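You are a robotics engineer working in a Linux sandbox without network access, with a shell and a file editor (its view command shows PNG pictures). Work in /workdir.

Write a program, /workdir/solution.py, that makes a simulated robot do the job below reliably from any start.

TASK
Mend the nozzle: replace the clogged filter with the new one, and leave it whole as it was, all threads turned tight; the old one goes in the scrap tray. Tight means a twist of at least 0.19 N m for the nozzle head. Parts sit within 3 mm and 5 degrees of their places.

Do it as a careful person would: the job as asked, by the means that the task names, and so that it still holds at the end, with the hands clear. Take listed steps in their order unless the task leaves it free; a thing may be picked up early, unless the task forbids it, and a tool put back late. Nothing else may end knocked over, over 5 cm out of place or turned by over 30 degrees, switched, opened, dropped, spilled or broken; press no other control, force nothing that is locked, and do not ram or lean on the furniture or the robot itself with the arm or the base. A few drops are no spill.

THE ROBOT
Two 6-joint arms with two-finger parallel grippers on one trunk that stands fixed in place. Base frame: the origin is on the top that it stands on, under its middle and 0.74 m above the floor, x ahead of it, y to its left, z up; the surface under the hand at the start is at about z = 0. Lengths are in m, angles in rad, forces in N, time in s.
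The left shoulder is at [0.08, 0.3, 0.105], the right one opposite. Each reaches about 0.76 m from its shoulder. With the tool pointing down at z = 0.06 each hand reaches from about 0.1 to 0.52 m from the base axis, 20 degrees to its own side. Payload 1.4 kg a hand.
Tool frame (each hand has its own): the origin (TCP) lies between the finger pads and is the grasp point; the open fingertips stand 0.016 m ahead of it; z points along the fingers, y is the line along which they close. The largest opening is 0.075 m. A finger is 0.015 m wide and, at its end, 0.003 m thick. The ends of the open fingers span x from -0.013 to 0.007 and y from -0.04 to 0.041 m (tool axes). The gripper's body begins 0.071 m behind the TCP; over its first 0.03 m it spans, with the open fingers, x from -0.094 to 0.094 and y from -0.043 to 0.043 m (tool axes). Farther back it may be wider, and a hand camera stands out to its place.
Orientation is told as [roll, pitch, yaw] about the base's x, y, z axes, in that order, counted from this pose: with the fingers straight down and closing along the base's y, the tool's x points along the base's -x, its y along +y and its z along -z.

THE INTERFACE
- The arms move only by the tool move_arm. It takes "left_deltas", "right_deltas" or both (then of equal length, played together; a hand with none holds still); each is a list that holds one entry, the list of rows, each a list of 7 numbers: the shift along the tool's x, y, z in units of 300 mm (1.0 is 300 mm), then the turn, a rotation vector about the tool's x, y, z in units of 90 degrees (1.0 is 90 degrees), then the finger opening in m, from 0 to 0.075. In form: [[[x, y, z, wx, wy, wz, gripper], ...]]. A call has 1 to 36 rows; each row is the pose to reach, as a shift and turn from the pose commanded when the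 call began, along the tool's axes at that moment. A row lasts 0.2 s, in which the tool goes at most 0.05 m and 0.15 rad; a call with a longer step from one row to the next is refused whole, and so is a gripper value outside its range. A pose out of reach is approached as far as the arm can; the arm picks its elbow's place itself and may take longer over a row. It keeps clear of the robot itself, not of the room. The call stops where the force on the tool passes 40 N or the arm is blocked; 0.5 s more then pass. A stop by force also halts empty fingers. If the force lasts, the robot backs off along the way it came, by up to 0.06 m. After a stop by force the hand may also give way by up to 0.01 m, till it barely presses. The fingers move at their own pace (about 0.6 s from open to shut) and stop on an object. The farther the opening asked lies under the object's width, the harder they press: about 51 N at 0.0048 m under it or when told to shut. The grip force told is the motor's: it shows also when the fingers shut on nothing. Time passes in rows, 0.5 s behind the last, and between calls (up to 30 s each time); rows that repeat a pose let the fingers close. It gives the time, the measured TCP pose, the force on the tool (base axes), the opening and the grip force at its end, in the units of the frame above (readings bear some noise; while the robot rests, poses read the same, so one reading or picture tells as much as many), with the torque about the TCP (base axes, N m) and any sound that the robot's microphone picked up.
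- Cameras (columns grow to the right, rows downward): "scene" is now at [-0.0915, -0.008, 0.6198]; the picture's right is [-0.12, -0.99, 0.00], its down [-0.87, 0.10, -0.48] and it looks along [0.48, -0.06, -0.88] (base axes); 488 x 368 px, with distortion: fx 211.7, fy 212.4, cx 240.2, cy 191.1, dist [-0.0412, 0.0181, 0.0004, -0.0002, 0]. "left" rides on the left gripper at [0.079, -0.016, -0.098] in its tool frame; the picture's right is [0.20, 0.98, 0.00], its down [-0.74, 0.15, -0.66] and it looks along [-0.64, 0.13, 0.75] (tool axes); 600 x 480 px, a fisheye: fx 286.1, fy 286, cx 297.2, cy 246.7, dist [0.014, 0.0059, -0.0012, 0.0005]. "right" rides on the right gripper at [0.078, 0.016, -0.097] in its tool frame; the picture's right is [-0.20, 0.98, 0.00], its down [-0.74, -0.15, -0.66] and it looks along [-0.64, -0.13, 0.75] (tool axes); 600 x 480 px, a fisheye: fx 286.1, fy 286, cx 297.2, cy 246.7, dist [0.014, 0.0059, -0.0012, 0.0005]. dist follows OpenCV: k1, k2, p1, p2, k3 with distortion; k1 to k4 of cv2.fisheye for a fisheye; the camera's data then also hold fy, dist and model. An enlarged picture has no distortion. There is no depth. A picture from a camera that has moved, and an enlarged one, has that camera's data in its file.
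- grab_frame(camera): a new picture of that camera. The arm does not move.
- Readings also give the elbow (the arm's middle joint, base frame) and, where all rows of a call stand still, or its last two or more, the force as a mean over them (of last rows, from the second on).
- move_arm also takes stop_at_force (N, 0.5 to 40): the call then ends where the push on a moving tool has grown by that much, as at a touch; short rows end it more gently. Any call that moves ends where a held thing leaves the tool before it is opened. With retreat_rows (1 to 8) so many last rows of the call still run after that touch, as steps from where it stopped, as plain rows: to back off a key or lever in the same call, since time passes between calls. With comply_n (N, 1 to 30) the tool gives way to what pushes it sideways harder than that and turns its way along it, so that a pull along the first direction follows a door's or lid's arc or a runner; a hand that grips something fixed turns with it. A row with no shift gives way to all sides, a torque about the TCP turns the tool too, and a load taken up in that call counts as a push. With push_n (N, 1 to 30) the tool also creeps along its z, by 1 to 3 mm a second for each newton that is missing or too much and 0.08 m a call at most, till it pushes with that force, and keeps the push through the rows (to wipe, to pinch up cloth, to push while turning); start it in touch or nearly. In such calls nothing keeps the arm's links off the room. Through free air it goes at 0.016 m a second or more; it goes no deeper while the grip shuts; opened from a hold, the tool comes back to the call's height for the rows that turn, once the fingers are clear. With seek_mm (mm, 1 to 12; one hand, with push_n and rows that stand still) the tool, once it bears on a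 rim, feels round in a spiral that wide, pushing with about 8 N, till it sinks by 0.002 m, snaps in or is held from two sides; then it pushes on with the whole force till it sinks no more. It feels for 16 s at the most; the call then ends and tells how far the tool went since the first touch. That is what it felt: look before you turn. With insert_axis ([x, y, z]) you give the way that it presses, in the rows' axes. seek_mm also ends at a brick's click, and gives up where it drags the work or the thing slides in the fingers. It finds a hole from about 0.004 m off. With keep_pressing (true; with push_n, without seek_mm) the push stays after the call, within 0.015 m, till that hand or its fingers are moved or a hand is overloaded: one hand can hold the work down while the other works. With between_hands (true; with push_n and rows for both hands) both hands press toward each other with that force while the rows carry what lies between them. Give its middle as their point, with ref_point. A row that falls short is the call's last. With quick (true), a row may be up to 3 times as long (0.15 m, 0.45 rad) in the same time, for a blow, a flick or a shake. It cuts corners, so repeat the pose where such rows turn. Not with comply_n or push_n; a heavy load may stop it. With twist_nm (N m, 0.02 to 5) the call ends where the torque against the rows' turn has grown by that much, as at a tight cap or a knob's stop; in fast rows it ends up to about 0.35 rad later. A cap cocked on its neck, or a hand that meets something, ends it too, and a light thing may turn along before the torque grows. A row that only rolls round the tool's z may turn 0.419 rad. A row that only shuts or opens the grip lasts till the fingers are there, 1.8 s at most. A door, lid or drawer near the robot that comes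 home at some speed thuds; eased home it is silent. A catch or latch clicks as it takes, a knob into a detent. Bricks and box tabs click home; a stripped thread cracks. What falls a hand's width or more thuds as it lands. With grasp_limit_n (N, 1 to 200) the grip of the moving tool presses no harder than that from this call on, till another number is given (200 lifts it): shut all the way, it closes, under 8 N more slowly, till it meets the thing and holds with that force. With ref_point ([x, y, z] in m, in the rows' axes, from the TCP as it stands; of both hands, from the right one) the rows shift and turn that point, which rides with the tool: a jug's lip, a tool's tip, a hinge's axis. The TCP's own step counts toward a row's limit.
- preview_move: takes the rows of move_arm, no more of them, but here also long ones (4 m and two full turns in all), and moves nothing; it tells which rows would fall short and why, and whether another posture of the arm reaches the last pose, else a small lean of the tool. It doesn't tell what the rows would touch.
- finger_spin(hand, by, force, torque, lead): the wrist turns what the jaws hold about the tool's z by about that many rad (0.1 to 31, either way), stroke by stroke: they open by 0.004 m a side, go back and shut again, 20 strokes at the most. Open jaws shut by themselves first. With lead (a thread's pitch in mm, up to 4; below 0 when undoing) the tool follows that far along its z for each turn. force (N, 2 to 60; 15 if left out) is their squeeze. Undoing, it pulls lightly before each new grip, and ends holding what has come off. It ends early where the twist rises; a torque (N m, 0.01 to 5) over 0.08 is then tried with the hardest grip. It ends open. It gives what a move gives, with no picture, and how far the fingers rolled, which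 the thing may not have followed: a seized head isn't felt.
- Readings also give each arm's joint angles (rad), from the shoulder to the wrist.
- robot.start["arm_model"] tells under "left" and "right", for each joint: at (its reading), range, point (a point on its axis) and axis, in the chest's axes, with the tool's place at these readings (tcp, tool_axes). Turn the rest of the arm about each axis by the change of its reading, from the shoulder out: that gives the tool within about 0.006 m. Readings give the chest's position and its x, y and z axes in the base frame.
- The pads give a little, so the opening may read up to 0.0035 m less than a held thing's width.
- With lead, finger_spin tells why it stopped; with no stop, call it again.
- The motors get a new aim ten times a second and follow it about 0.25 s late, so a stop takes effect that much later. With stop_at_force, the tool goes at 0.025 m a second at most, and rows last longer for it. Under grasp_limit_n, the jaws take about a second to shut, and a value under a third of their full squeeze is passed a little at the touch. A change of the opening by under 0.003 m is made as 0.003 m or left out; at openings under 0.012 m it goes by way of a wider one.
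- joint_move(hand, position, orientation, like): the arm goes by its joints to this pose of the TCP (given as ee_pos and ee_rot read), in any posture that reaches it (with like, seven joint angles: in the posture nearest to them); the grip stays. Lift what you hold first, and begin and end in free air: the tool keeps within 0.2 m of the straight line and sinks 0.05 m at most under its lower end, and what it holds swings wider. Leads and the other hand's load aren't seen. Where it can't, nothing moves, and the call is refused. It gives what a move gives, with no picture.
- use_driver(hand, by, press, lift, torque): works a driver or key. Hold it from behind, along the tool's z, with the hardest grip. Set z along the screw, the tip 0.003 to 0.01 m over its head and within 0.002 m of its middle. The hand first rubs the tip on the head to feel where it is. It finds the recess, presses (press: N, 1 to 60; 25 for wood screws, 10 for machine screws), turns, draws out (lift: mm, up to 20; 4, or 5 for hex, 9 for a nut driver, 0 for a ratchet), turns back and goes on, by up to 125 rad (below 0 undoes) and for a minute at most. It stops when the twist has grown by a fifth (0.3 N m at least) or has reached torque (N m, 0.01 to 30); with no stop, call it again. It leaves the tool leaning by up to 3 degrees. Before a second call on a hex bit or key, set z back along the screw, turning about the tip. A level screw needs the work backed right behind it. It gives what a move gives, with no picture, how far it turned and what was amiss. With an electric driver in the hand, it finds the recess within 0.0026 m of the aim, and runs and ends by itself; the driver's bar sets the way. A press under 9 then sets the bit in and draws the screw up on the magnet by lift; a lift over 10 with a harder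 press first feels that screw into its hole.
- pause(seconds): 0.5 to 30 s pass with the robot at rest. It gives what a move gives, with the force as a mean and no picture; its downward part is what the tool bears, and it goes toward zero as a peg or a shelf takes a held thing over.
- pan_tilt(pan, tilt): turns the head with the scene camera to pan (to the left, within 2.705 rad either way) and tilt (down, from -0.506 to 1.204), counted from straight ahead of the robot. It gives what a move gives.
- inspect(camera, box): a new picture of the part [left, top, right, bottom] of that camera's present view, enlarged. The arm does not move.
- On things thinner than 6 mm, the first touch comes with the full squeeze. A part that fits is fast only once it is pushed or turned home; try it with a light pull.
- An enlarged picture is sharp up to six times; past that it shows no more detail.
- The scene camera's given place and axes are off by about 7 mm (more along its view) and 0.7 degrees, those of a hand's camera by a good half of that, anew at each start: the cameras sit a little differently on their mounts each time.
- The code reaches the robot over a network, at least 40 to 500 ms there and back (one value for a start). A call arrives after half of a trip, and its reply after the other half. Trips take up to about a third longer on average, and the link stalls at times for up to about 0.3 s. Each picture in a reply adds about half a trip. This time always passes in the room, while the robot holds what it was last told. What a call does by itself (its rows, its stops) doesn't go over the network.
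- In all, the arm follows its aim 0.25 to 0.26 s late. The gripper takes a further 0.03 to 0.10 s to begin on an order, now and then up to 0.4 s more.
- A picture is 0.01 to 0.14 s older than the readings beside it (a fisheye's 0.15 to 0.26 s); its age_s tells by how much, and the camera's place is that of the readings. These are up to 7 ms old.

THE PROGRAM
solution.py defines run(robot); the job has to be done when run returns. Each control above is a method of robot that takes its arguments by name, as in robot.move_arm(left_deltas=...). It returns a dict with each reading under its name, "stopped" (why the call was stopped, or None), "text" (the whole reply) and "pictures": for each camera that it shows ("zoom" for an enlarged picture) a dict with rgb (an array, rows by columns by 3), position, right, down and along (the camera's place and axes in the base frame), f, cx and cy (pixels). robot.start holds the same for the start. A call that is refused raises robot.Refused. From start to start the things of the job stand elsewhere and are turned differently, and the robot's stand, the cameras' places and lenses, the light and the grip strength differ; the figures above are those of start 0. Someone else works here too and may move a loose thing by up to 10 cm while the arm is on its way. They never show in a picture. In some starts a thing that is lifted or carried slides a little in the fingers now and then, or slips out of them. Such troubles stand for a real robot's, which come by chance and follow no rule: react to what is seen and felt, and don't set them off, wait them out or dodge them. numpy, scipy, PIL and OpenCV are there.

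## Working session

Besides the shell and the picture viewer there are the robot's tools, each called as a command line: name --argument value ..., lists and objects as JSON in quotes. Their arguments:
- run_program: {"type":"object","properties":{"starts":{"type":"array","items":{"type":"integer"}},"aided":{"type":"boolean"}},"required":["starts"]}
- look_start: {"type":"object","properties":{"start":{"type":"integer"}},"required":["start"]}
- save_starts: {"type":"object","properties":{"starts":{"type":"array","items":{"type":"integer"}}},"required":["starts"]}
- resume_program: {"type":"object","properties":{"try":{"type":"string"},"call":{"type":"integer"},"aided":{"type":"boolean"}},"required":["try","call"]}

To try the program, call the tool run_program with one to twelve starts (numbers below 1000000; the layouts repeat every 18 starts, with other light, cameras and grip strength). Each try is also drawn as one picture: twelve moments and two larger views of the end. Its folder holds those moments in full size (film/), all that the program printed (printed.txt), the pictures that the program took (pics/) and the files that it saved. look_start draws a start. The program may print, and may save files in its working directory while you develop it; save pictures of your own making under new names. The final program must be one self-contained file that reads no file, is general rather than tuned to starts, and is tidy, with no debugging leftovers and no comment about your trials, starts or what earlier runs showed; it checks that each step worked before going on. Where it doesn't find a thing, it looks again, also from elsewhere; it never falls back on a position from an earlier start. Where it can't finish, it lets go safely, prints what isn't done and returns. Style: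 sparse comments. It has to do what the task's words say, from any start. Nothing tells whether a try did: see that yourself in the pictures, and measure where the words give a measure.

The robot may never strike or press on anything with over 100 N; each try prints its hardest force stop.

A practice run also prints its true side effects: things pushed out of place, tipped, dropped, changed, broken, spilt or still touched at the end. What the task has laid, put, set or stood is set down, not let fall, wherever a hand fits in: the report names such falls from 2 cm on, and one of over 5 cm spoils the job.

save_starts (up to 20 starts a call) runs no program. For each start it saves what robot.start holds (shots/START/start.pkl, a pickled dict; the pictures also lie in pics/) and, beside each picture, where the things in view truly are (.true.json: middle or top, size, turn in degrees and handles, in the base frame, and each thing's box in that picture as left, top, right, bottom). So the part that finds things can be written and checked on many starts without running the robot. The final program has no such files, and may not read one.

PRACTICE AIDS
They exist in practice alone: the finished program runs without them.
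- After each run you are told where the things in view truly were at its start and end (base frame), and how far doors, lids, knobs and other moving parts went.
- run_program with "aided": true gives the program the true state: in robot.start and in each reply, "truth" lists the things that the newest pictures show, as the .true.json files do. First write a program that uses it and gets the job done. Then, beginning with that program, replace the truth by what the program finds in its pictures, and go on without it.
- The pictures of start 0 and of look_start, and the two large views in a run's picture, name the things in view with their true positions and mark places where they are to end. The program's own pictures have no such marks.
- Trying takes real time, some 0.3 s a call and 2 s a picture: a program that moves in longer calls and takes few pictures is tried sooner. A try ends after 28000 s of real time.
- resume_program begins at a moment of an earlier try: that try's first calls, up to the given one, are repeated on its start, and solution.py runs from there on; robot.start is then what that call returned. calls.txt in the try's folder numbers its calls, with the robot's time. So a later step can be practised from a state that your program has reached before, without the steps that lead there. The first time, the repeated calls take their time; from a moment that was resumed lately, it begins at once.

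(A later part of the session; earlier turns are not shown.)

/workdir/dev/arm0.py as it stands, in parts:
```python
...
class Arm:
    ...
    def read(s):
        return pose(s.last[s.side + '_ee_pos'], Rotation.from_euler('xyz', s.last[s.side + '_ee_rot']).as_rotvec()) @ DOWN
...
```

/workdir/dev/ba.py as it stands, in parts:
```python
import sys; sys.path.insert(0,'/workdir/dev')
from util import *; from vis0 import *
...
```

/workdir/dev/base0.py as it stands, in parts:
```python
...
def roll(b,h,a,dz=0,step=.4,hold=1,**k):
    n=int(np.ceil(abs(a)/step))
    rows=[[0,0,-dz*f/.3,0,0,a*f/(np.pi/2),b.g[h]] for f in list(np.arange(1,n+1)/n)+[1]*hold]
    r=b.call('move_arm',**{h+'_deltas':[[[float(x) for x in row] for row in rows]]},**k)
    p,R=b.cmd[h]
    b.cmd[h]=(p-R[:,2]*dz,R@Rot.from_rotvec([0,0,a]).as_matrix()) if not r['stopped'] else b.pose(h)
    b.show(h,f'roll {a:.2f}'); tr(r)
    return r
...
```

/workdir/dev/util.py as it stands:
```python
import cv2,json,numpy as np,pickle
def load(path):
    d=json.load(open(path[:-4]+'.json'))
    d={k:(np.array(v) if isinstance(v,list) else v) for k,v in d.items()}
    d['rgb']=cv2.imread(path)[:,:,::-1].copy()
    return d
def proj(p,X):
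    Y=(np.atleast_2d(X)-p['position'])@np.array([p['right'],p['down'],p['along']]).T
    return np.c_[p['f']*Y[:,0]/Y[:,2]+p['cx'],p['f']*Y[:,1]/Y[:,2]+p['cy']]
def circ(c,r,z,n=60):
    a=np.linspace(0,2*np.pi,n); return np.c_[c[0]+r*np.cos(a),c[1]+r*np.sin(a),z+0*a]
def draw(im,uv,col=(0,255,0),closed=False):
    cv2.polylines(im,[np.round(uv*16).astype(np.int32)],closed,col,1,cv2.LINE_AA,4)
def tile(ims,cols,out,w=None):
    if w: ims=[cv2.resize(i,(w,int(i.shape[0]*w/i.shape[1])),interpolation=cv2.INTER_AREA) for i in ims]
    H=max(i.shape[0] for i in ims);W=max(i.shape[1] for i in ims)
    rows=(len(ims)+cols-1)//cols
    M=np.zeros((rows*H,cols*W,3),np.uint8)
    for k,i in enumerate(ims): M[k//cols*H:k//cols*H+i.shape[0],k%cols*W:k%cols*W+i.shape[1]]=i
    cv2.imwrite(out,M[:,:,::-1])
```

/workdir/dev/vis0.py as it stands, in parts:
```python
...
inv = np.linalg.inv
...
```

View /workdir/m1.png

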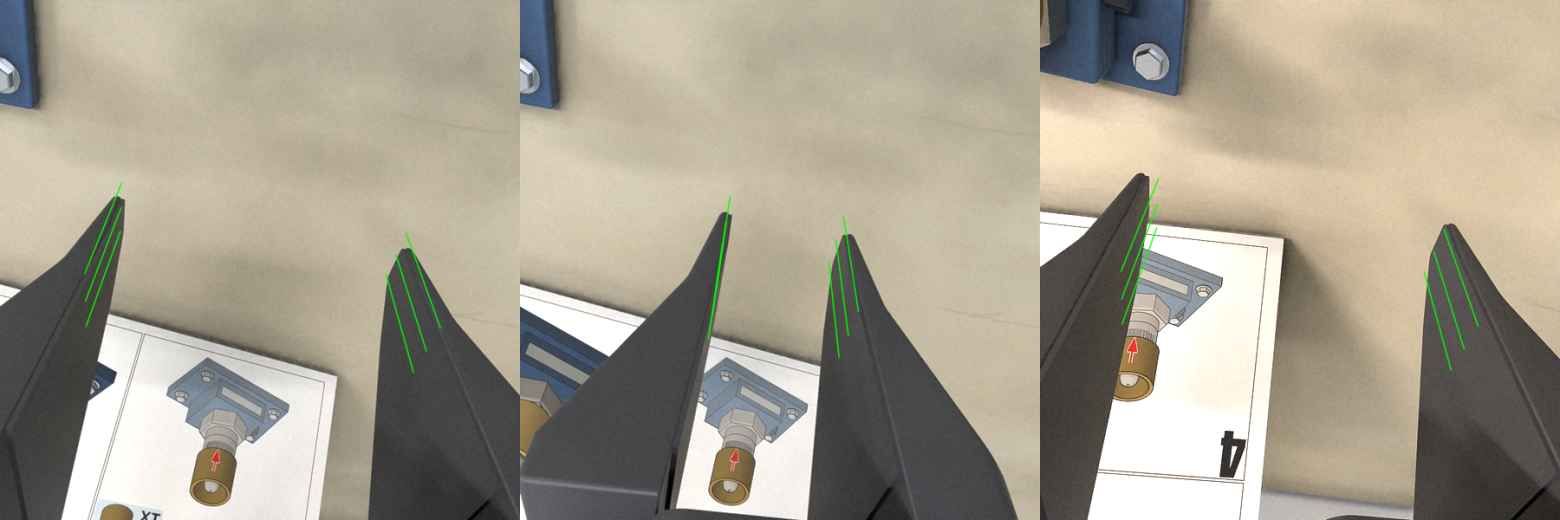

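```bash
cd /workdir; cat > src/a_geometry.py <<'E'
"""Replace the clogged filter of the nozzle and put the nozzle together again."""
import cv2
import numpy as np
from numpy.linalg import inv, norm
from scipy.spatial.transform import Rotation

UP = np.array([0., 0., 1.])


def pose(place=(0, 0, 0), turn=(0, 0, 0)):
    T = np.eye(4)
    T[:3, :3] = Rotation.from_rotvec(turn).as_matrix()
    T[:3, 3] = place
    return T


def apply(T, points):
    return np.asarray(points, float) @ T[:3, :3].T + T[:3, 3]


def gap(A, B):
    """Shift and turn from pose A to pose B, along the base's axes."""
    return np.r_[B[:3, 3] - A[:3, 3], Rotation.from_matrix(B[:3, :3] @ A[:3, :3].T).as_rotvec()]


def moved(T, shift, turn=(0, 0, 0)):
    S = pose(turn=turn) @ T
    S[:3, 3] = T[:3, 3] + shift
    return S


def wrap(angle):
    return (angle + np.pi) % (2 * np.pi) - np.pi


def heading(vector):
    return np.arctan2(vector[1], vector[0])


def grid(span, step):
    line = np.arange(-int(span / step), int(span / step) + 1) * step
    return np.array([(x, y, 0.) for x in line for y in line])


def ring(radius, z, x=0., y=0., n=64):
    a = np.arange(n) * 2 * np.pi / n
    return np.c_[x + radius * np.cos(a), y + radius * np.sin(a), np.full(n, z)]


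def box(xs, ys, zs):
    return np.array([(x, y, z) for x in xs for y in ys for z in zs], float)


def hull(profile, **options):
    return np.vstack([ring(radius, z, **options) for radius, z in profile])


def bevelled(x, y, foot, top, bevel):
    return np.vstack([box((a - x, x - a), (b - y, y - b), (foot + c, top - c))
                      for a, b, c in bevel * (1 - np.eye(3))])


E
cat > src/c_vision.py <<'E'
class View:
    """An enlarged picture, with the camera's pose, in which the outlines of models are found."""

    def __init__(self, picture, camera=None, masks=()):
        self.rgb = picture['rgb']
        self.size = np.array(self.rgb.shape[1::-1])
        self.camera = camera_pose(picture) if camera is None else camera
        self.f, self.centre = picture['f'], np.array([picture['cx'], picture['cy']])
        self.masks = list(masks)
        self.image = cv2.GaussianBlur(self.rgb.astype(np.float32), (0, 0), .9)

    def pixels(self, points):
        local = (points - self.camera[:3, 3]) @ self.camera[:3, :3]
        return self.f * local[..., :2] / np.maximum(local[..., 2:], 1e-3) + self.centre

    def inside(self, uv, border=4):
        return ((uv > border) & (uv < self.size - 1 - border)).all(-1)

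    def paint(self, canvas, points, value):
        corners = np.clip(self.pixels(points), -3000, 3000) * 16
        cv2.fillConvexPoly(canvas, cv2.convexHull(corners.round().astype(np.int32)), value, shift=4)

    def outline(self, model, T, step=4., masked=True):
        """Visible outline points of a model, their normals in the picture and the change of colour there."""
        order = np.full(self.rgb.shape[:2], -1, np.int16)
        found = []
        for k, (corners, _) in enumerate(model):
            uv = self.pixels(apply(T, corners))
            i = cv2.convexHull(uv.astype(np.float32), returnPoints=False)[:, 0]
            i = np.r_[i, i[0]]
            sides = np.diff(uv[i], axis=0)
            lengths = norm(sides, axis=1)
            run = np.r_[0, np.cumsum(lengths)]
            at = np.arange(step / 2, min(run[-1], 6000), step)
            j = np.searchsorted(run, at) - 1
            part = ((at - run[j]) / lengths[j])[:, None]
            points = corners[i[j]] * (1 - part) + corners[i[j + 1]] * part
            found.append(np.c_[points, sides[j, ::-1] * [1, -1] / lengths[j, None], np.full(len(j), k)])
            self.paint(order, apply(T, corners), k)
        for corners in self.masks if masked else ():
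            self.paint(order, corners, len(model))
        found = np.vstack(found)
        uv = self.pixels(apply(T, found[:, :3]))
        found, uv = found[self.inside(uv)], uv[self.inside(uv)]
        points, normals, solid = found[:, :3], found[:, 3:5], found[:, 5].astype(int)
        inner, outer = (order[tuple((uv + side * normals).round().astype(int).T[::-1])] for side in (-2, 2))
        colours = np.array([PLAIN if colour is None else colour for _, colour in model] + [PLAIN, PLAIN])
        drawn = np.array([colour is not None for _, colour in model])
        seen = drawn[solid] & (inner <= solid) & (outer < solid)
        change = colours[outer] - colours[solid]
        change /= np.maximum(norm(change, axis=1, keepdims=True), 1e-6)
        return points[seen], normals[seen], change[seen]

    def edges(self, uv, normals, change, reach):
        """Distance along each normal to the likeliest edge, and that edge's strength."""
        t = np.arange(-reach - 1, reach + 1.1, .5)
        profile = 0
        for side in (-1.5, 0, 1.5):
            line = (uv + side * normals[:, ::-1] * [1, -1])[:, None] + t[:, None] * normals[:, None]
            profile += cv2.remap(self.image, line.astype(np.float32), None, cv2.INTER_LINEAR,
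                                 borderMode=cv2.BORDER_REPLICATE) / 3
        slope = (profile[:, 2:] - profile[:, :-2]) / (profile.mean((1, 2), keepdims=True) + 15)
        g = np.where(change.any(1)[:, None], 1.4 * (slope * change[:, None]).sum(2), norm(slope, axis=2) / 1.7)
        peak = (g[:, 1:-1] >= g[:, :-2]) & (g[:, 1:-1] > g[:, 2:])
        worth = np.sqrt(np.maximum(g[:, 1:-1], 0)) * np.exp(-(t[2:-2] / reach) ** 2) * peak
        i, j = np.arange(len(uv)), worth.argmax(1) + 1
        a, b, c = g[i, j - 1], g[i, j], g[i, j + 1]
        fine = np.clip(.25 * (a - c) / np.minimum(a - 2 * b + c, -1e-9), -.5, .5)
        return t[j + 1] + fine, np.where(worth.max(1) > 0, b, 0)

    def fit(self, model, T, shift, turn, reaches=(10, 7, 5, 3, 2), prior=None):
        """Pose that lays the outline on the picture's edges, and the share of the outline that agrees.

        shift and turn tell how far the pose may be off the prior, along the model's own axes."""
        prior = T if prior is None else prior
        firmness = np.r_[np.broadcast_to(shift, 3), np.broadcast_to(turn, 3)] ** -2.
        x = gap(np.eye(4), inv(prior) @ T)
        for reach in reaches:
            points, normals, change = self.outline(model, T)
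            if len(points) < 15:
                return T, 0.
            uv = self.pixels(apply(T, points))
            offset, strength = self.edges(uv, normals, change, reach)
            goal = (uv * normals).sum(1) + offset

            def miss(x):
                return (self.pixels(apply(prior @ pose(x[:3], x[3:]), points)) * normals).sum(1) - goal

            for softness in (2, 3, 4, 4):
                r = miss(x)
                J = np.array([(miss(x + 1e-5 * e) - r) / 1e-5 for e in np.eye(6)]).T
                w = np.clip(strength / .03, 0, 1) ** 2 / (1 + (r / max(reach / softness, .8)) ** 2) ** 2 / 4
                x = x - np.linalg.solve(J.T @ (J * w[:, None]) + np.diag(firmness), J.T @ (w * r) + firmness * x)
            T = prior @ pose(x[:3], x[3:])
        return T, float(np.mean((abs(miss(x)) < 1.2) & (strength > .012)))

    def slopes(self, blur):
        image = cv2.GaussianBlur(self.image, (0, 0), blur)
        level = cv2.GaussianBlur(image.mean(2), (0, 0), 3 * blur)[..., None] + 15
        return [cv2.Sobel(image, cv2.CV_32F, i, 1 - i) / 8 * blur / level for i in (1, 0)]

    def match(self, model, T, shifts, slopes):
        """For each shift of the model, how much of its outline runs along edges."""
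        points, normals, change = self.outline(model, T, 5., masked=False)
        if len(points) < 15:
            return np.zeros(len(shifts))
        uv = self.pixels(apply(T, points) + shifts[:, None]).astype(np.float32)
        gx, gy = (cv2.remap(slope, uv, None, cv2.INTER_LINEAR) for slope in slopes)
        nx, ny = normals.T[:, :, None].astype(np.float32)
        across, along = gx * nx + gy * ny, gx * ny - gy * nx
        g = np.where(change.any(1), 1.4 * (across * change).sum(2), (norm(across, axis=2) - norm(along, axis=2)) / 1.7)
        return np.clip(g / .03, -.5, 1).mean(1)


def camera_pose(picture):
    axes = np.c_[picture['right'], picture['down'], picture['along']]
    return pose(picture['position'], Rotation.from_matrix(axes).as_rotvec())


E
cat > dev/lib.py <<'E'
import sys,glob,pickle,json
sys.path.insert(0,'/workdir/dev')
from util import load,draw,tile
import util
exec(''.join(open(f).read() for f in sorted(glob.glob('/workdir/src/[a-z]_*.py'))))
def bright(im): return np.clip(im*(150/max(np.median(im),1)),0,255).astype(np.uint8)
def overlay(v,model,T,im=None):
    im=bright(v.rgb) if im is None else im
    X,n,c=v.outline(model,T)
    if len(X)==0: return im
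    uv=v.pixels(apply(T,X)); off,g=v.edges(uv,n,c,2)
    for p,ok in zip(uv,(abs(off)<1.2)&(g>.012)): cv2.circle(im,tuple(np.round(p*16).astype(int)),13,(0,255,0) if ok else (255,0,0),-1,cv2.LINE_AA,4)
    return im
def ba(items,P,free,reaches,prior=.003):
    """items: view, model(P), T, optional group (shared pose correction), sigma"""
    groups=sorted({it.setdefault('group',id(it)) for it in items},key=str); m=len(free); P0=dict(P)
    X0={g:np.zeros(6) for g in groups}
    for it in items: it.setdefault('T0',it['T']); X0[it['group']]=gap(np.eye(4),inv(it['T0'])@it['T'])
    for reach in reaches:
        N=m+6*len(groups); H=np.zeros((N,N)); G=np.zeros(N)
        for it in items:
            v=it['view']; a=m+6*groups.index(it['group']); x=X0[it['group']]; T=it['T0']@pose(x[:3],x[3:])
            S=it['model'](P); X,n,c=v.outline(S,T)
            if len(X)<5: continue
            # derivative of each point by the dimensions: from the two corners of its side
            V=np.vstack([s[0] for s in S]); dV=np.array([(np.vstack([s[0] for s in it['model']({**P,k:P[k]+1e-4})])-V)/1e-4 for k in free])
            A=[];B=[];o=0
            for s in S:
                i=cv2.convexHull(v.pixels(apply(T,s[0])).astype(np.float32),returnPoints=False)[:,0]+o; o+=len(s[0])
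                if s[1] is not None: A+=list(i);B+=list(np.roll(i,-1))
            A=np.array(A);B=np.array(B); D=V[B]-V[A]; t=np.clip(((X[:,None]-V[A])*D).sum(2)/((D*D).sum(1)+1e-18),0,1)
            j=norm(V[A]+t[...,None]*D-X[:,None],axis=2).argmin(1); t=t[np.arange(len(X)),j][:,None]
            dX=dV[:,A[j]]*(1-t)+dV[:,B[j]]*t if m else []
            f=lambda T,X:(v.pixels(apply(T,X))*n).sum(1); b=f(T,X)
            off,g=v.edges(v.pixels(apply(T,X)),n,c,reach); r=-off
            w=np.clip(g/.03,0,1)**2/(1+(r/max(1,reach/2.5))**2)**2/4
            J=np.zeros((len(X),N))
            for k in range(m): J[:,k]=(f(T,X+1e-5*dX[k])-b)/1e-5
            for k,e in enumerate(np.eye(6)*1e-5): J[:,a+k]=(f(it['T0']@pose((x+e)[:3],(x+e)[3:]),X)-b)/1e-5
            H+=J.T@(J*w[:,None]); G+=J.T@(w*r); it['q']=np.mean((abs(r)<1.2)&(g>.012))
        for g in groups:
            it=[i for i in items if i['group']==g][0]; s=np.array(it.get('sigma',[.01]*3+[.05]*3)); i=np.arange(6)+m+6*groups.index(g)
            H[i,i]+=s**-2; G[i]+=X0[g]/s**2
        i=np.arange(m); H[i,i]+=prior**-2; G[i]+=np.array([P[k]-P0[k] for k in free])/prior**2
        x=-np.linalg.solve(H,G)
        for j,k in enumerate(free): P[k]+=x[j]
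        for a,g in enumerate(groups): X0[g]=X0[g]+x[m+6*a:m+6*a+6]
    for it in items: x=X0[it['group']]; it['T']=it['T0']@pose(x[:3],x[3:])
    print({k:round(float(P[k]),5) for k in free}); print([round(float(it.get('q',0)),2) for it in items])
    return X0
def undistort(p,f=572,c=(300,240),size=(600,480)):
    """pinhole picture from a raw fisheye"""
    K=np.array([[p['f'],0,p['cx']],[0,p['fy'],p['cy']],[0,0,1]]); Kn=np.array([[f,0,c[0]],[0,f,c[1]],[0,0,1.]])
    return {**p,'rgb':cv2.fisheye.undistortImage(p['rgb'],K,np.array(p['dist']),Knew=Kn,new_size=size),'f':f,'cx':c[0],'cy':c[1]}
E
cat > src/b_models.py <<'E'
PLAIN, BLUE, GOLD, DARK = np.array([(0, 0, 0), (-1, 0, 1), (1, 0, -1), (-1, -1, -1)], float)
E
cat > /tmp/a.py <<'E'
exec(open('/workdir/dev/lib.py').read())
DOWN=np.diag([-1.,1,-1,1])
P=dict(a0=-.004,b0=.004,t0=.002,y0=0.,a1=-.012,b1=.006,t1=.005,y1=0.)
def tips(P,w):
    g=type('o',(),P); S=[]
    for s in(-1,1):
        S.append((np.vstack([box((g.a0,g.b0),s*(w/2+np.array([g.y0,g.t0])),(.016,)),box((g.a1,g.b1),s*(w/2+np.array([g.y1,g.t1])),(.002,))]),DARK))
    for s in(-1,1):
        S.append((box((-.02,.008),s*(w/2+np.array([-.003,.012])),(.0015,-.02)),None))
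    return S
items=[]
def add(pic,T,w,group):
    v=View(pic); m=lambda P,w=w:tips(P,w); sh=grid(.01,.0005)@v.camera[:3,:3].T
    sc=v.match(m(P),T,sh,v.slopes(2)); T1=moved(T,sh[sc.argmax()])
    T2,q=v.fit(m(P),T1,.003,1e-4,prior=T)
    items.append(dict(view=v,model=m,T0=T,T=T2,group=group,sigma=[.0023]*3+[1e-4]*3))
for s in (0,3,5,7,10):
    for l in [l for l in pickle.load(open(f'runs/011_start{s}/log.pkl','rb'))['log'] if l.get('tag')=='fingers']: add(l['pic'],l['read'],l['width'],f'z{s}')
for s in range(18):
  for h in('left','right'):
    st=pickle.load(open(f'shots/{s}/start.pkl','rb')); T=pose(st[h+'_ee_pos'],Rotation.from_euler('xyz',st[h+'_ee_rot']).as_rotvec())@DOWN
    if h=='right' or s not in(6,8): add(undistort(st['pictures'][h]),T,.075,f'{h}{s}')
X=ba(items,P,list(P),(6,6,5,5,4,4,3,3,3,2,2,2),.01)
for s in (0,3,5,7,10): print(s,(X[f'z{s}'][:3]*1000).round(1),(X[f'left{s}'][:3]*1000).round(1))
for h in ('left','right'): A=np.array([x[:3] for g,x in X.items() if h in g]); print(h,(A.mean(0)*1000).round(2),(A.std(0)*1000).round(2))
tile([overlay(it['view'],it['model'](P),it['T'])[170:400,80:560] for it in items[2:8]],3,'m1.png')
E
python3 /tmp/a.py
```

```text
{'a0': -0.0063, 'b0': 0.00448, 't0': 0.00286, 'y0': 9e-05, 'a1': -0.01891, 'b1': 0.00521, 't1': 0.00491, 'y1': -1e-05}
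[0.98, 0.86, 0.8, 0.47, 0.7, 0.86, 0.96, 0.92, 0.83, 0.9, 0.96, 0.51, 0.93, 0.65, 1.0, 0.91, 0.91, 0.95, 0.72, 0.95, 0.81, 0.93, 0.88, 1.0, 0.45, 0.6, 0.96, 0.79, 0.77, 0.91, 1.0, 0.95, 0.27, 0.4, 0.31, 0.29, 0.96, 1.0, 0.72, 1.0, 0.98, 0.3, 0.88, 1.0]
0 [-2.8  4.8 -4.9] [-2.6  4.8 -5.2]
3 [-2.3  1.   0.6] [-2.  1.  0.]
5 [ 6.  -1.6 -2.1] [ 5.1 -1.3 -0.3]
7 [-2.4  4.   4.4] [-2.2  3.6  4.3]
10 [ 4.  -3.5 -0.4] [ 4.1 -3.7 -0.1]
left [-0.72  1.23 -1.11] [3.24 2.94 2.8 ]
right [ 0.48 -1.22  0.35] [3.25 2.18 2.39]
```

View /workdir/m1.png

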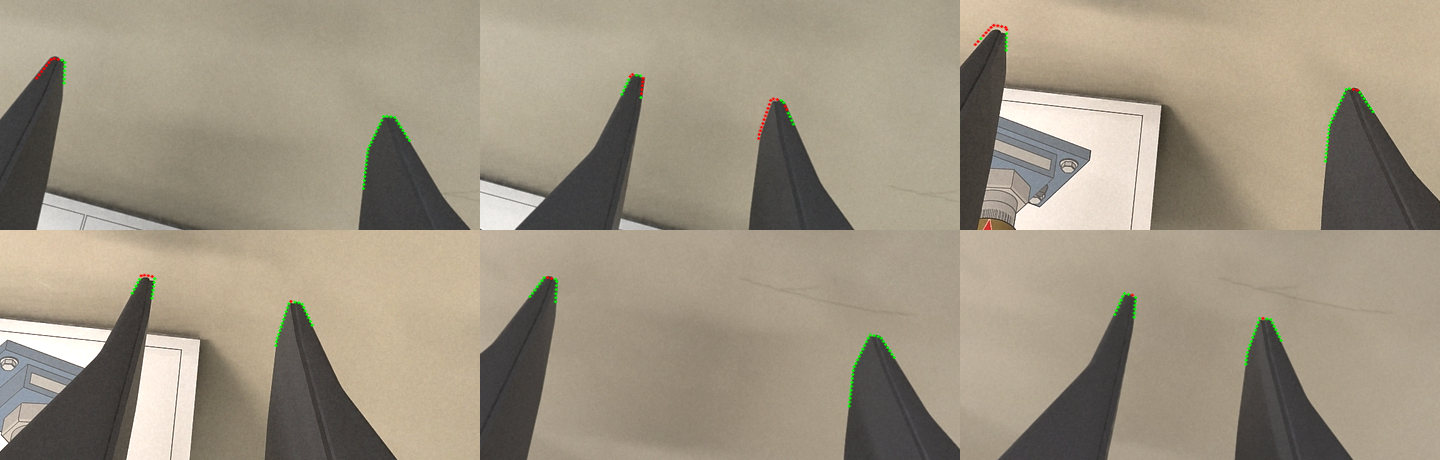

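```bash
cd /workdir; cat > /tmp/a.py <<'E'
exec(open('/workdir/dev/lib.py').read())
DOWN=np.diag([-1.,1,-1,1])
P=dict(a0=-.0063,b0=.0045,t0=.0029,a1=-.0235,b1=.0055,t1=.0057)
def tips(P,w):
    g=type('o',(),P); S=[]; M=[]
    for s in(-1,1):
        root=box((g.a1,g.b1),s*(w/2+np.array([0,g.t1])),(-.003,))
        S.append((np.vstack([box((g.a0,g.b0),s*(w/2+np.array([0,g.t0])),(.016,)),root]),DARK))
        M.append((np.vstack([root+[0,0,.001],root-[0,0,.02]]),None))
    return S+M
mounts={h:[] for h in('left','right')}; sts=[pickle.load(open(f'shots/{s}/start.pkl','rb')) for s in range(18)]
for st in sts:
    for h in mounts: mounts[h].append(gap(np.eye(4),inv(pose(st[h+'_ee_pos'],Rotation.from_euler('xyz',st[h+'_ee_rot']).as_rotvec())@DOWN)@camera_pose(st['pictures'][h])))
for h in mounts: print(h,np.mean(mounts[h],0).round(5),np.std(mounts[h],0).round(5)); m=np.mean(mounts[h],0); mounts[h]=pose(m[:3],m[3:])
items=[]
def add(pic,h,w,group):
    v=View(pic,mounts[h]); m=lambda P,w=w:tips(P,w); T=np.eye(4)
    sh=np.vstack([grid(.01,.0005)+[0,0,d] for d in np.arange(-.008,.0081,.002)])@v.camera[:3,:3].T
    sc=v.match(m(P),T,sh,v.slopes(2)); T1=moved(T,sh[sc.argmax()])
    T2,q=v.fit(m(P),T1,.003,.005,prior=T,reaches=(5,3,2))
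    items.append(dict(view=v,model=m,T0=T,T=T2,group=group,sigma=[.0028]*3+[.005]*3))
for s in (0,3,5,7,10):
    for l in [l for l in pickle.load(open(f'runs/011_start{s}/log.pkl','rb'))['log'] if l.get('tag')=='fingers']: add(l['pic'],'left',l['width'],f'z{s}')
for s in range(18):
  for h in('left','right'):
    if h=='right' or s not in(6,8): add(undistort(sts[s]['pictures'][h]),h,.075,f'{h}{s}')
X=ba(items,P,list(P),(5,4,4,3,3,3,2,2,2),.01)
for s in (0,3,5,7,10): print(s,(X[f'z{s}']*1000).round(1),(X[f'left{s}']*1000).round(1))
for h in ('left','right'): A=np.array([x[:3] for g,x in X.items() if h in g]); print(h,(A.mean(0)*1000).round(2),(A.std(0)*1000).round(2))
tile([overlay(it['view'],it['model'](P),it['T'])[170:400,80:560] for it in items[2:8]],3,'m1.png')
E
python3 /tmp/a.py
```

```text
left [ 0.07861 -0.01624 -0.09914 -0.59911 -0.48826  1.30306] [0.00037 0.00037 0.00016 0.00109 0.00087 0.00093]
right [ 0.07861  0.01623 -0.09769 -0.51444 -0.63281  1.68938] [0.00032 0.00024 0.00022 0.00118 0.001   0.00108]
{'a0': -0.0046, 'b0': 0.00623, 't0': 0.0028, 'a1': -0.02155, 'b1': 0.0063, 't1': 0.00615}
[0.99, 0.95, 0.98, 0.97, 0.97, 0.97, 0.99, 0.93, 0.99, 0.97, 0.64, 1.0, 0.98, 1.0, 1.0, 0.98, 0.99, 1.0, 0.95, 0.99, 0.97, 0.98, 0.97, 0.64, 0.42, 0.98, 0.66, 0.61, 1.0, 0.96, 1.0, 0.99, 0.98, 0.99, 0.95, 1.0, 0.98, 0.99, 0.93, 1.0, 0.98, 0.98, 0.57, 0.6]
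0 [-4.4  4.4 -5.4 -0.3 -0.3 -0.6] [-2.   2.5 -8.7 -0.4 -0.3 -0.7]
3 [-3.1  0.8  0.1 -1.6  0.2  1.4] [-3.   0.5 -0.   0.4  0.1  0.8]
5 [ 3.5 -1.4 -2.3  5.3 -0.1 -9.8] [ 3.5 -1.5 -2.1  5.2  0.  -5.4]
7 [-4.4  4.6  4.6 -3.8  0.2  0.1] [-2.2  2.7  0.9 -0.6  0.1  0.3]
10 [ 2.8 -4.  -1.5  4.5  0.  -1.9] [ 2.7 -4.3 -1.3  3.8  0.2 -2.9]
left [-0.3   0.15 -3.72] [2.95 2.69 4.12]
right [ 0.6  -0.47 -1.1 ] [3.96 2.53 3.7 ]
```

View /workdir/m1.png

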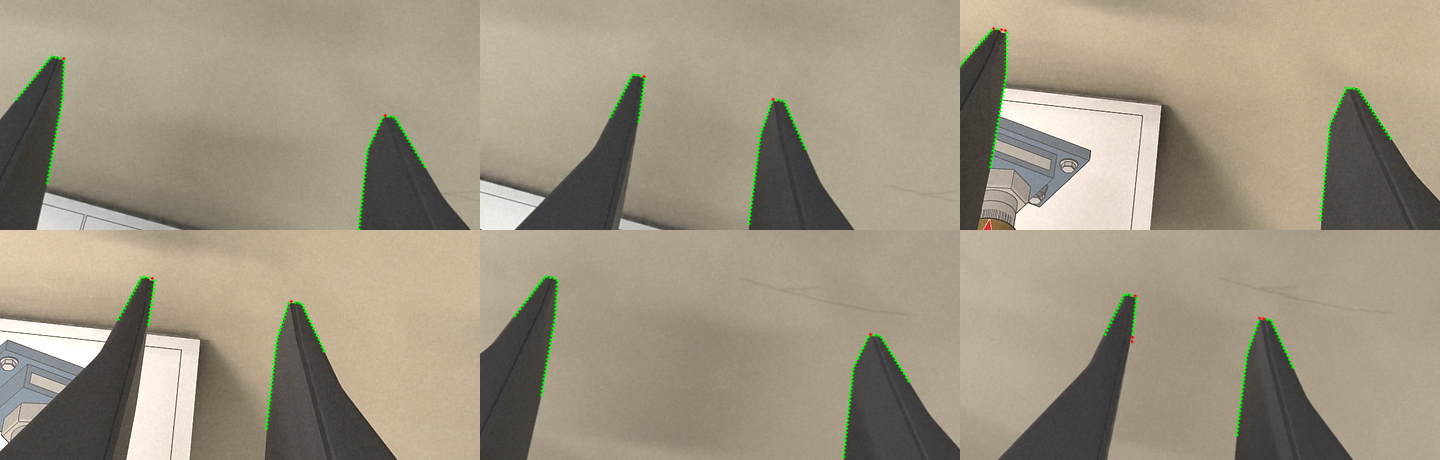

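```bash
cd /workdir; sed -i 's|        return np.clip(g / .03, -.5, 1).mean(1)|        return (g / (abs(g) + .02)).mean(1)|' src/c_vision.py
cat > /tmp/a.py <<'E'
exec(open('/workdir/dev/lib.py').read())
DOWN=np.diag([-1.,1,-1,1])
def fingers(T,w):
    return [apply(T,np.vstack([box(xs,s*(w/2+np.array(ys)),(z,)) for z,xs,ys in((.018,(-.007,.009),(-.002,.005)),(-.003,(-.024,.009),(-.002,.009)),(-.045,(-.065,.01),(-.002,.034)),(-.07,(-.065,.01),(-.002,.034)))])) for s in(-1,1)]
P=dict(px=.045,py=.065,pz=.012,pb=.0012,bx=.0303,by=.0523,wr=.008,wz=.0136,kx=.036,kz=.042,kb=.002,ly=.0313,lx=.0365,lz0=.0194,lz1=.0337,hr=.029,hz=.0605,br=.0245,b0=.062,b1=.106,bi=.0207,
 cz=.106,nr=.009,nz=.119,n1=.135,tr=.005,tz=.14,hole=.0015)
def fixture(P,top,front):
    g=type('o',(),P)
    S=[(bevelled(g.px,g.py,0,g.pz,g.pb),BLUE)]
    for x in(-g.bx,g.bx):
        for y in(-g.by,g.by): S+=[(hull([(g.wr,g.pz),(g.wr,g.wz)],x=x,y=y,n=32),PLAIN),(hull([(.007,.0136),(.0065,.019)],x=x,y=y,n=12),None)]
    S+=[(box((-.01,.01),(.03,.047),(.017,.036)),None),(bevelled(g.kx,g.kx,.01,g.kz,g.kb),BLUE)]
    if front: S+=[(box((-g.lx,),(-g.ly,g.ly),(g.lz0,g.lz1)),PLAIN)]
    S+=[(hull([(g.hr,g.kz),(g.hr,g.hz)],n=6),PLAIN)]
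    if top=='band': S+=[(hull([(g.br,g.b0),(g.br,g.b1)]),GOLD),(ring(g.bi,g.b1),PLAIN),(hull([(g.nr,g.nz),(g.nr,g.n1),(g.tr,g.tz)]),PLAIN),(ring(g.hole,g.tz),DARK)]
    else: S+=[(hull([(.021,.062),(.021,.074),(.016,.084)]),None)]
    return S
items=[]
def add(pic,N,top,T=None,w=None,l=None):
    v=View(pic,masks=fingers(T,w) if T is not None else ()); front=v.camera[0,3]<N[0]-.05
    m=lambda P:fixture(P,top,front); T0=pose(N); sh=grid(.035,.002)
    sc=v.match(m(P),T0,sh,v.slopes(4)); T1=moved(T0,sh[sc.argmax()])
    T2,q=v.fit(m(P),T1,.02,.06,reaches=(20,14,10,7,5,3,2))
    items.append(dict(view=v,model=m,T=T2,sigma=[.02]*3+[.1]*3,N=N,l=l,q0=q))
for s in (0,3,5,7,10):
    D=pickle.load(open(f'runs/011_start{s}/log.pkl','rb'))
    N=np.array([t for t in D['start']['truth'] if t['name']=='nozzle head'][0]['centre'])*[1,1,0]
    for l in [l for l in D['log'] if l.get('tag')=='fixture']: l['s']=s; add(l['pic'],N,'band',l['read'],l['width'],l)
for f,top in [('010_start2/pics/153',0),('010_start2/pics/156',0),('010_start2/pics/159',0),('010_start2/pics/161',0),('009_start2/pics/116',0),('003_start2/pics/008','band')]:
    add(load('runs/'+f+'_zoom.png'),np.array([.265,.105,0]),top)
print([round(i['q0'],2) for i in items])
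good=[i for i in items if i['q0']>.5]
ba(good,P,[k for k in P if k not in('py','b1','cz','br')],(4,4,3,3,3,2,2,2),.002)
pickle.dump([dict(l={k:v for k,v in i['l'].items() if k!='pic'},cam=i['view'].camera,T=i['T'],N=i['N'],q=i['q']) for i in good if i['l']],open('/tmp/obs.pkl','wb'))
ims=[]
for it in [items[i] for i in (0,3,12,20,33,44)]:
    im=overlay(it['view'],it['model'](P),it['T']); 
    for M in it['view'].masks: draw(im,cv2.convexHull(it['view'].pixels(M).astype(np.float32))[:,0],(255,255,0),True)
    ims.append(im)
tile(ims,3,'m1.png',500)
E
python3 /tmp/a.py
```

```text
[0.79, 0.78, 0.76, 0.73, 0.67, 0.56, 0.7, 0.78, 0.65, 0.65, 0.69, 0.73, 0.77, 0.81, 0.73, 0.61, 0.75, 0.76, 0.66, 0.68, 0.76, 0.7, 0.78, 0.79, 0.77, 0.8, 0.77, 0.61, 0.75, 0.79, 0.68, 0.7, 0.74, 0.73, 0.71, 0.67, 0.78, 0.81, 0.76, 0.67, 0.68, 0.71, 0.87, 0.76, 0.72, 0.75, 0.75, 0.63, 0.74, 0.77, 0.65, 0.65, 0.65, 0.76, 0.78, 0.67, 0.83, 0.83]
{'px': 0.04479, 'pz': 0.01197, 'pb': 0.00109, 'bx': 0.03022, 'by': 0.05235, 'wr': 0.00842, 'wz': 0.01334, 'kx': 0.03611, 'kz': 0.04077, 'kb': 0.00299, 'ly': 0.03139, 'lx': 0.03674, 'lz0': 0.02005, 'lz1': 0.03453, 'hr': 0.02907, 'hz': 0.06046, 'b0': 0.06143, 'bi': 0.02059, 'nr': 0.00902, 'nz': 0.12074, 'n1': 0.13339, 'tr': 0.0048, 'tz': 0.13937, 'hole': 0.00137}
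[0.84, 0.86, 0.86, 0.78, 0.69, 0.75, 0.78, 0.87, 0.77, 0.79, 0.86, 0.79, 0.88, 0.81, 0.72, 0.8, 0.83, 0.84, 0.86, 0.83, 0.88, 0.8, 0.84, 0.86, 0.89, 0.85, 0.78, 0.8, 0.84, 0.87, 0.82, 0.77, 0.9, 0.78, 0.71, 0.77, 0.82, 0.88, 0.86, 0.84, 0.77, 0.82, 0.86, 0.83, 0.89, 0.86, 0.76, 0.8, 0.82, 0.85, 0.84, 0.77, 0.72, 0.92, 0.94, 0.88, 0.87, 0.87]
```

View /workdir/m1.png

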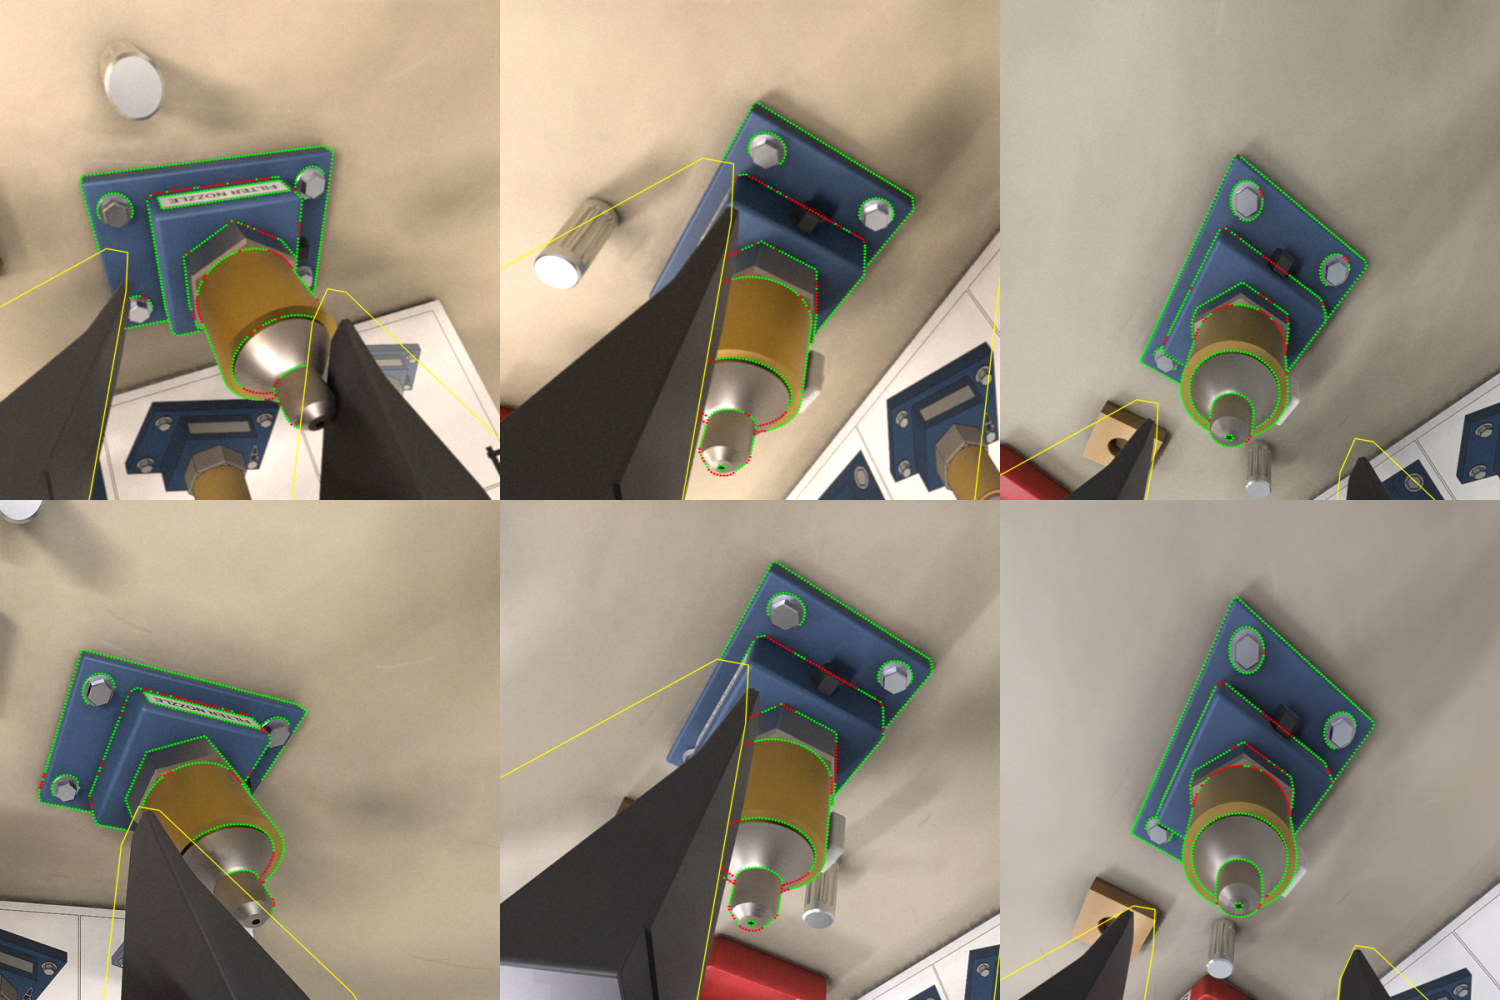

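```bash
cd /workdir; ls; ls src dev runs; wc -l src/* dev/*
```

```text
dev
m1.png
m2.png
mont.py
pics
runs
shots
solution.py
src
start0
dev:
arm0.py
ba.py
base0.py
e1.py
e2.py
e3.py
e4.py
e5.py
e6.py
lib.py
util.py
vis0.py

runs:
002_start1
003_start2
004_start2
005_start2
006_start2
007_start2
008_start2
009_start2
010_start2
011_start0
011_start1
011_start10
011_start3
011_start4
011_start5
011_start7
011_start9

src:
a_geometry.py
b_models.py
c_vision.py
   62 src/a_geometry.py
    1 src/b_models.py
  119 src/c_vision.py
   56 dev/arm0.py
   39 dev/ba.py
   43 dev/base0.py
   20 dev/e1.py
   25 dev/e2.py
   11 dev/e3.py
   18 dev/e4.py
   21 dev/e5.py
   18 dev/e6.py
   54 dev/lib.py
   20 dev/util.py
   84 dev/vis0.py
  591 total
```

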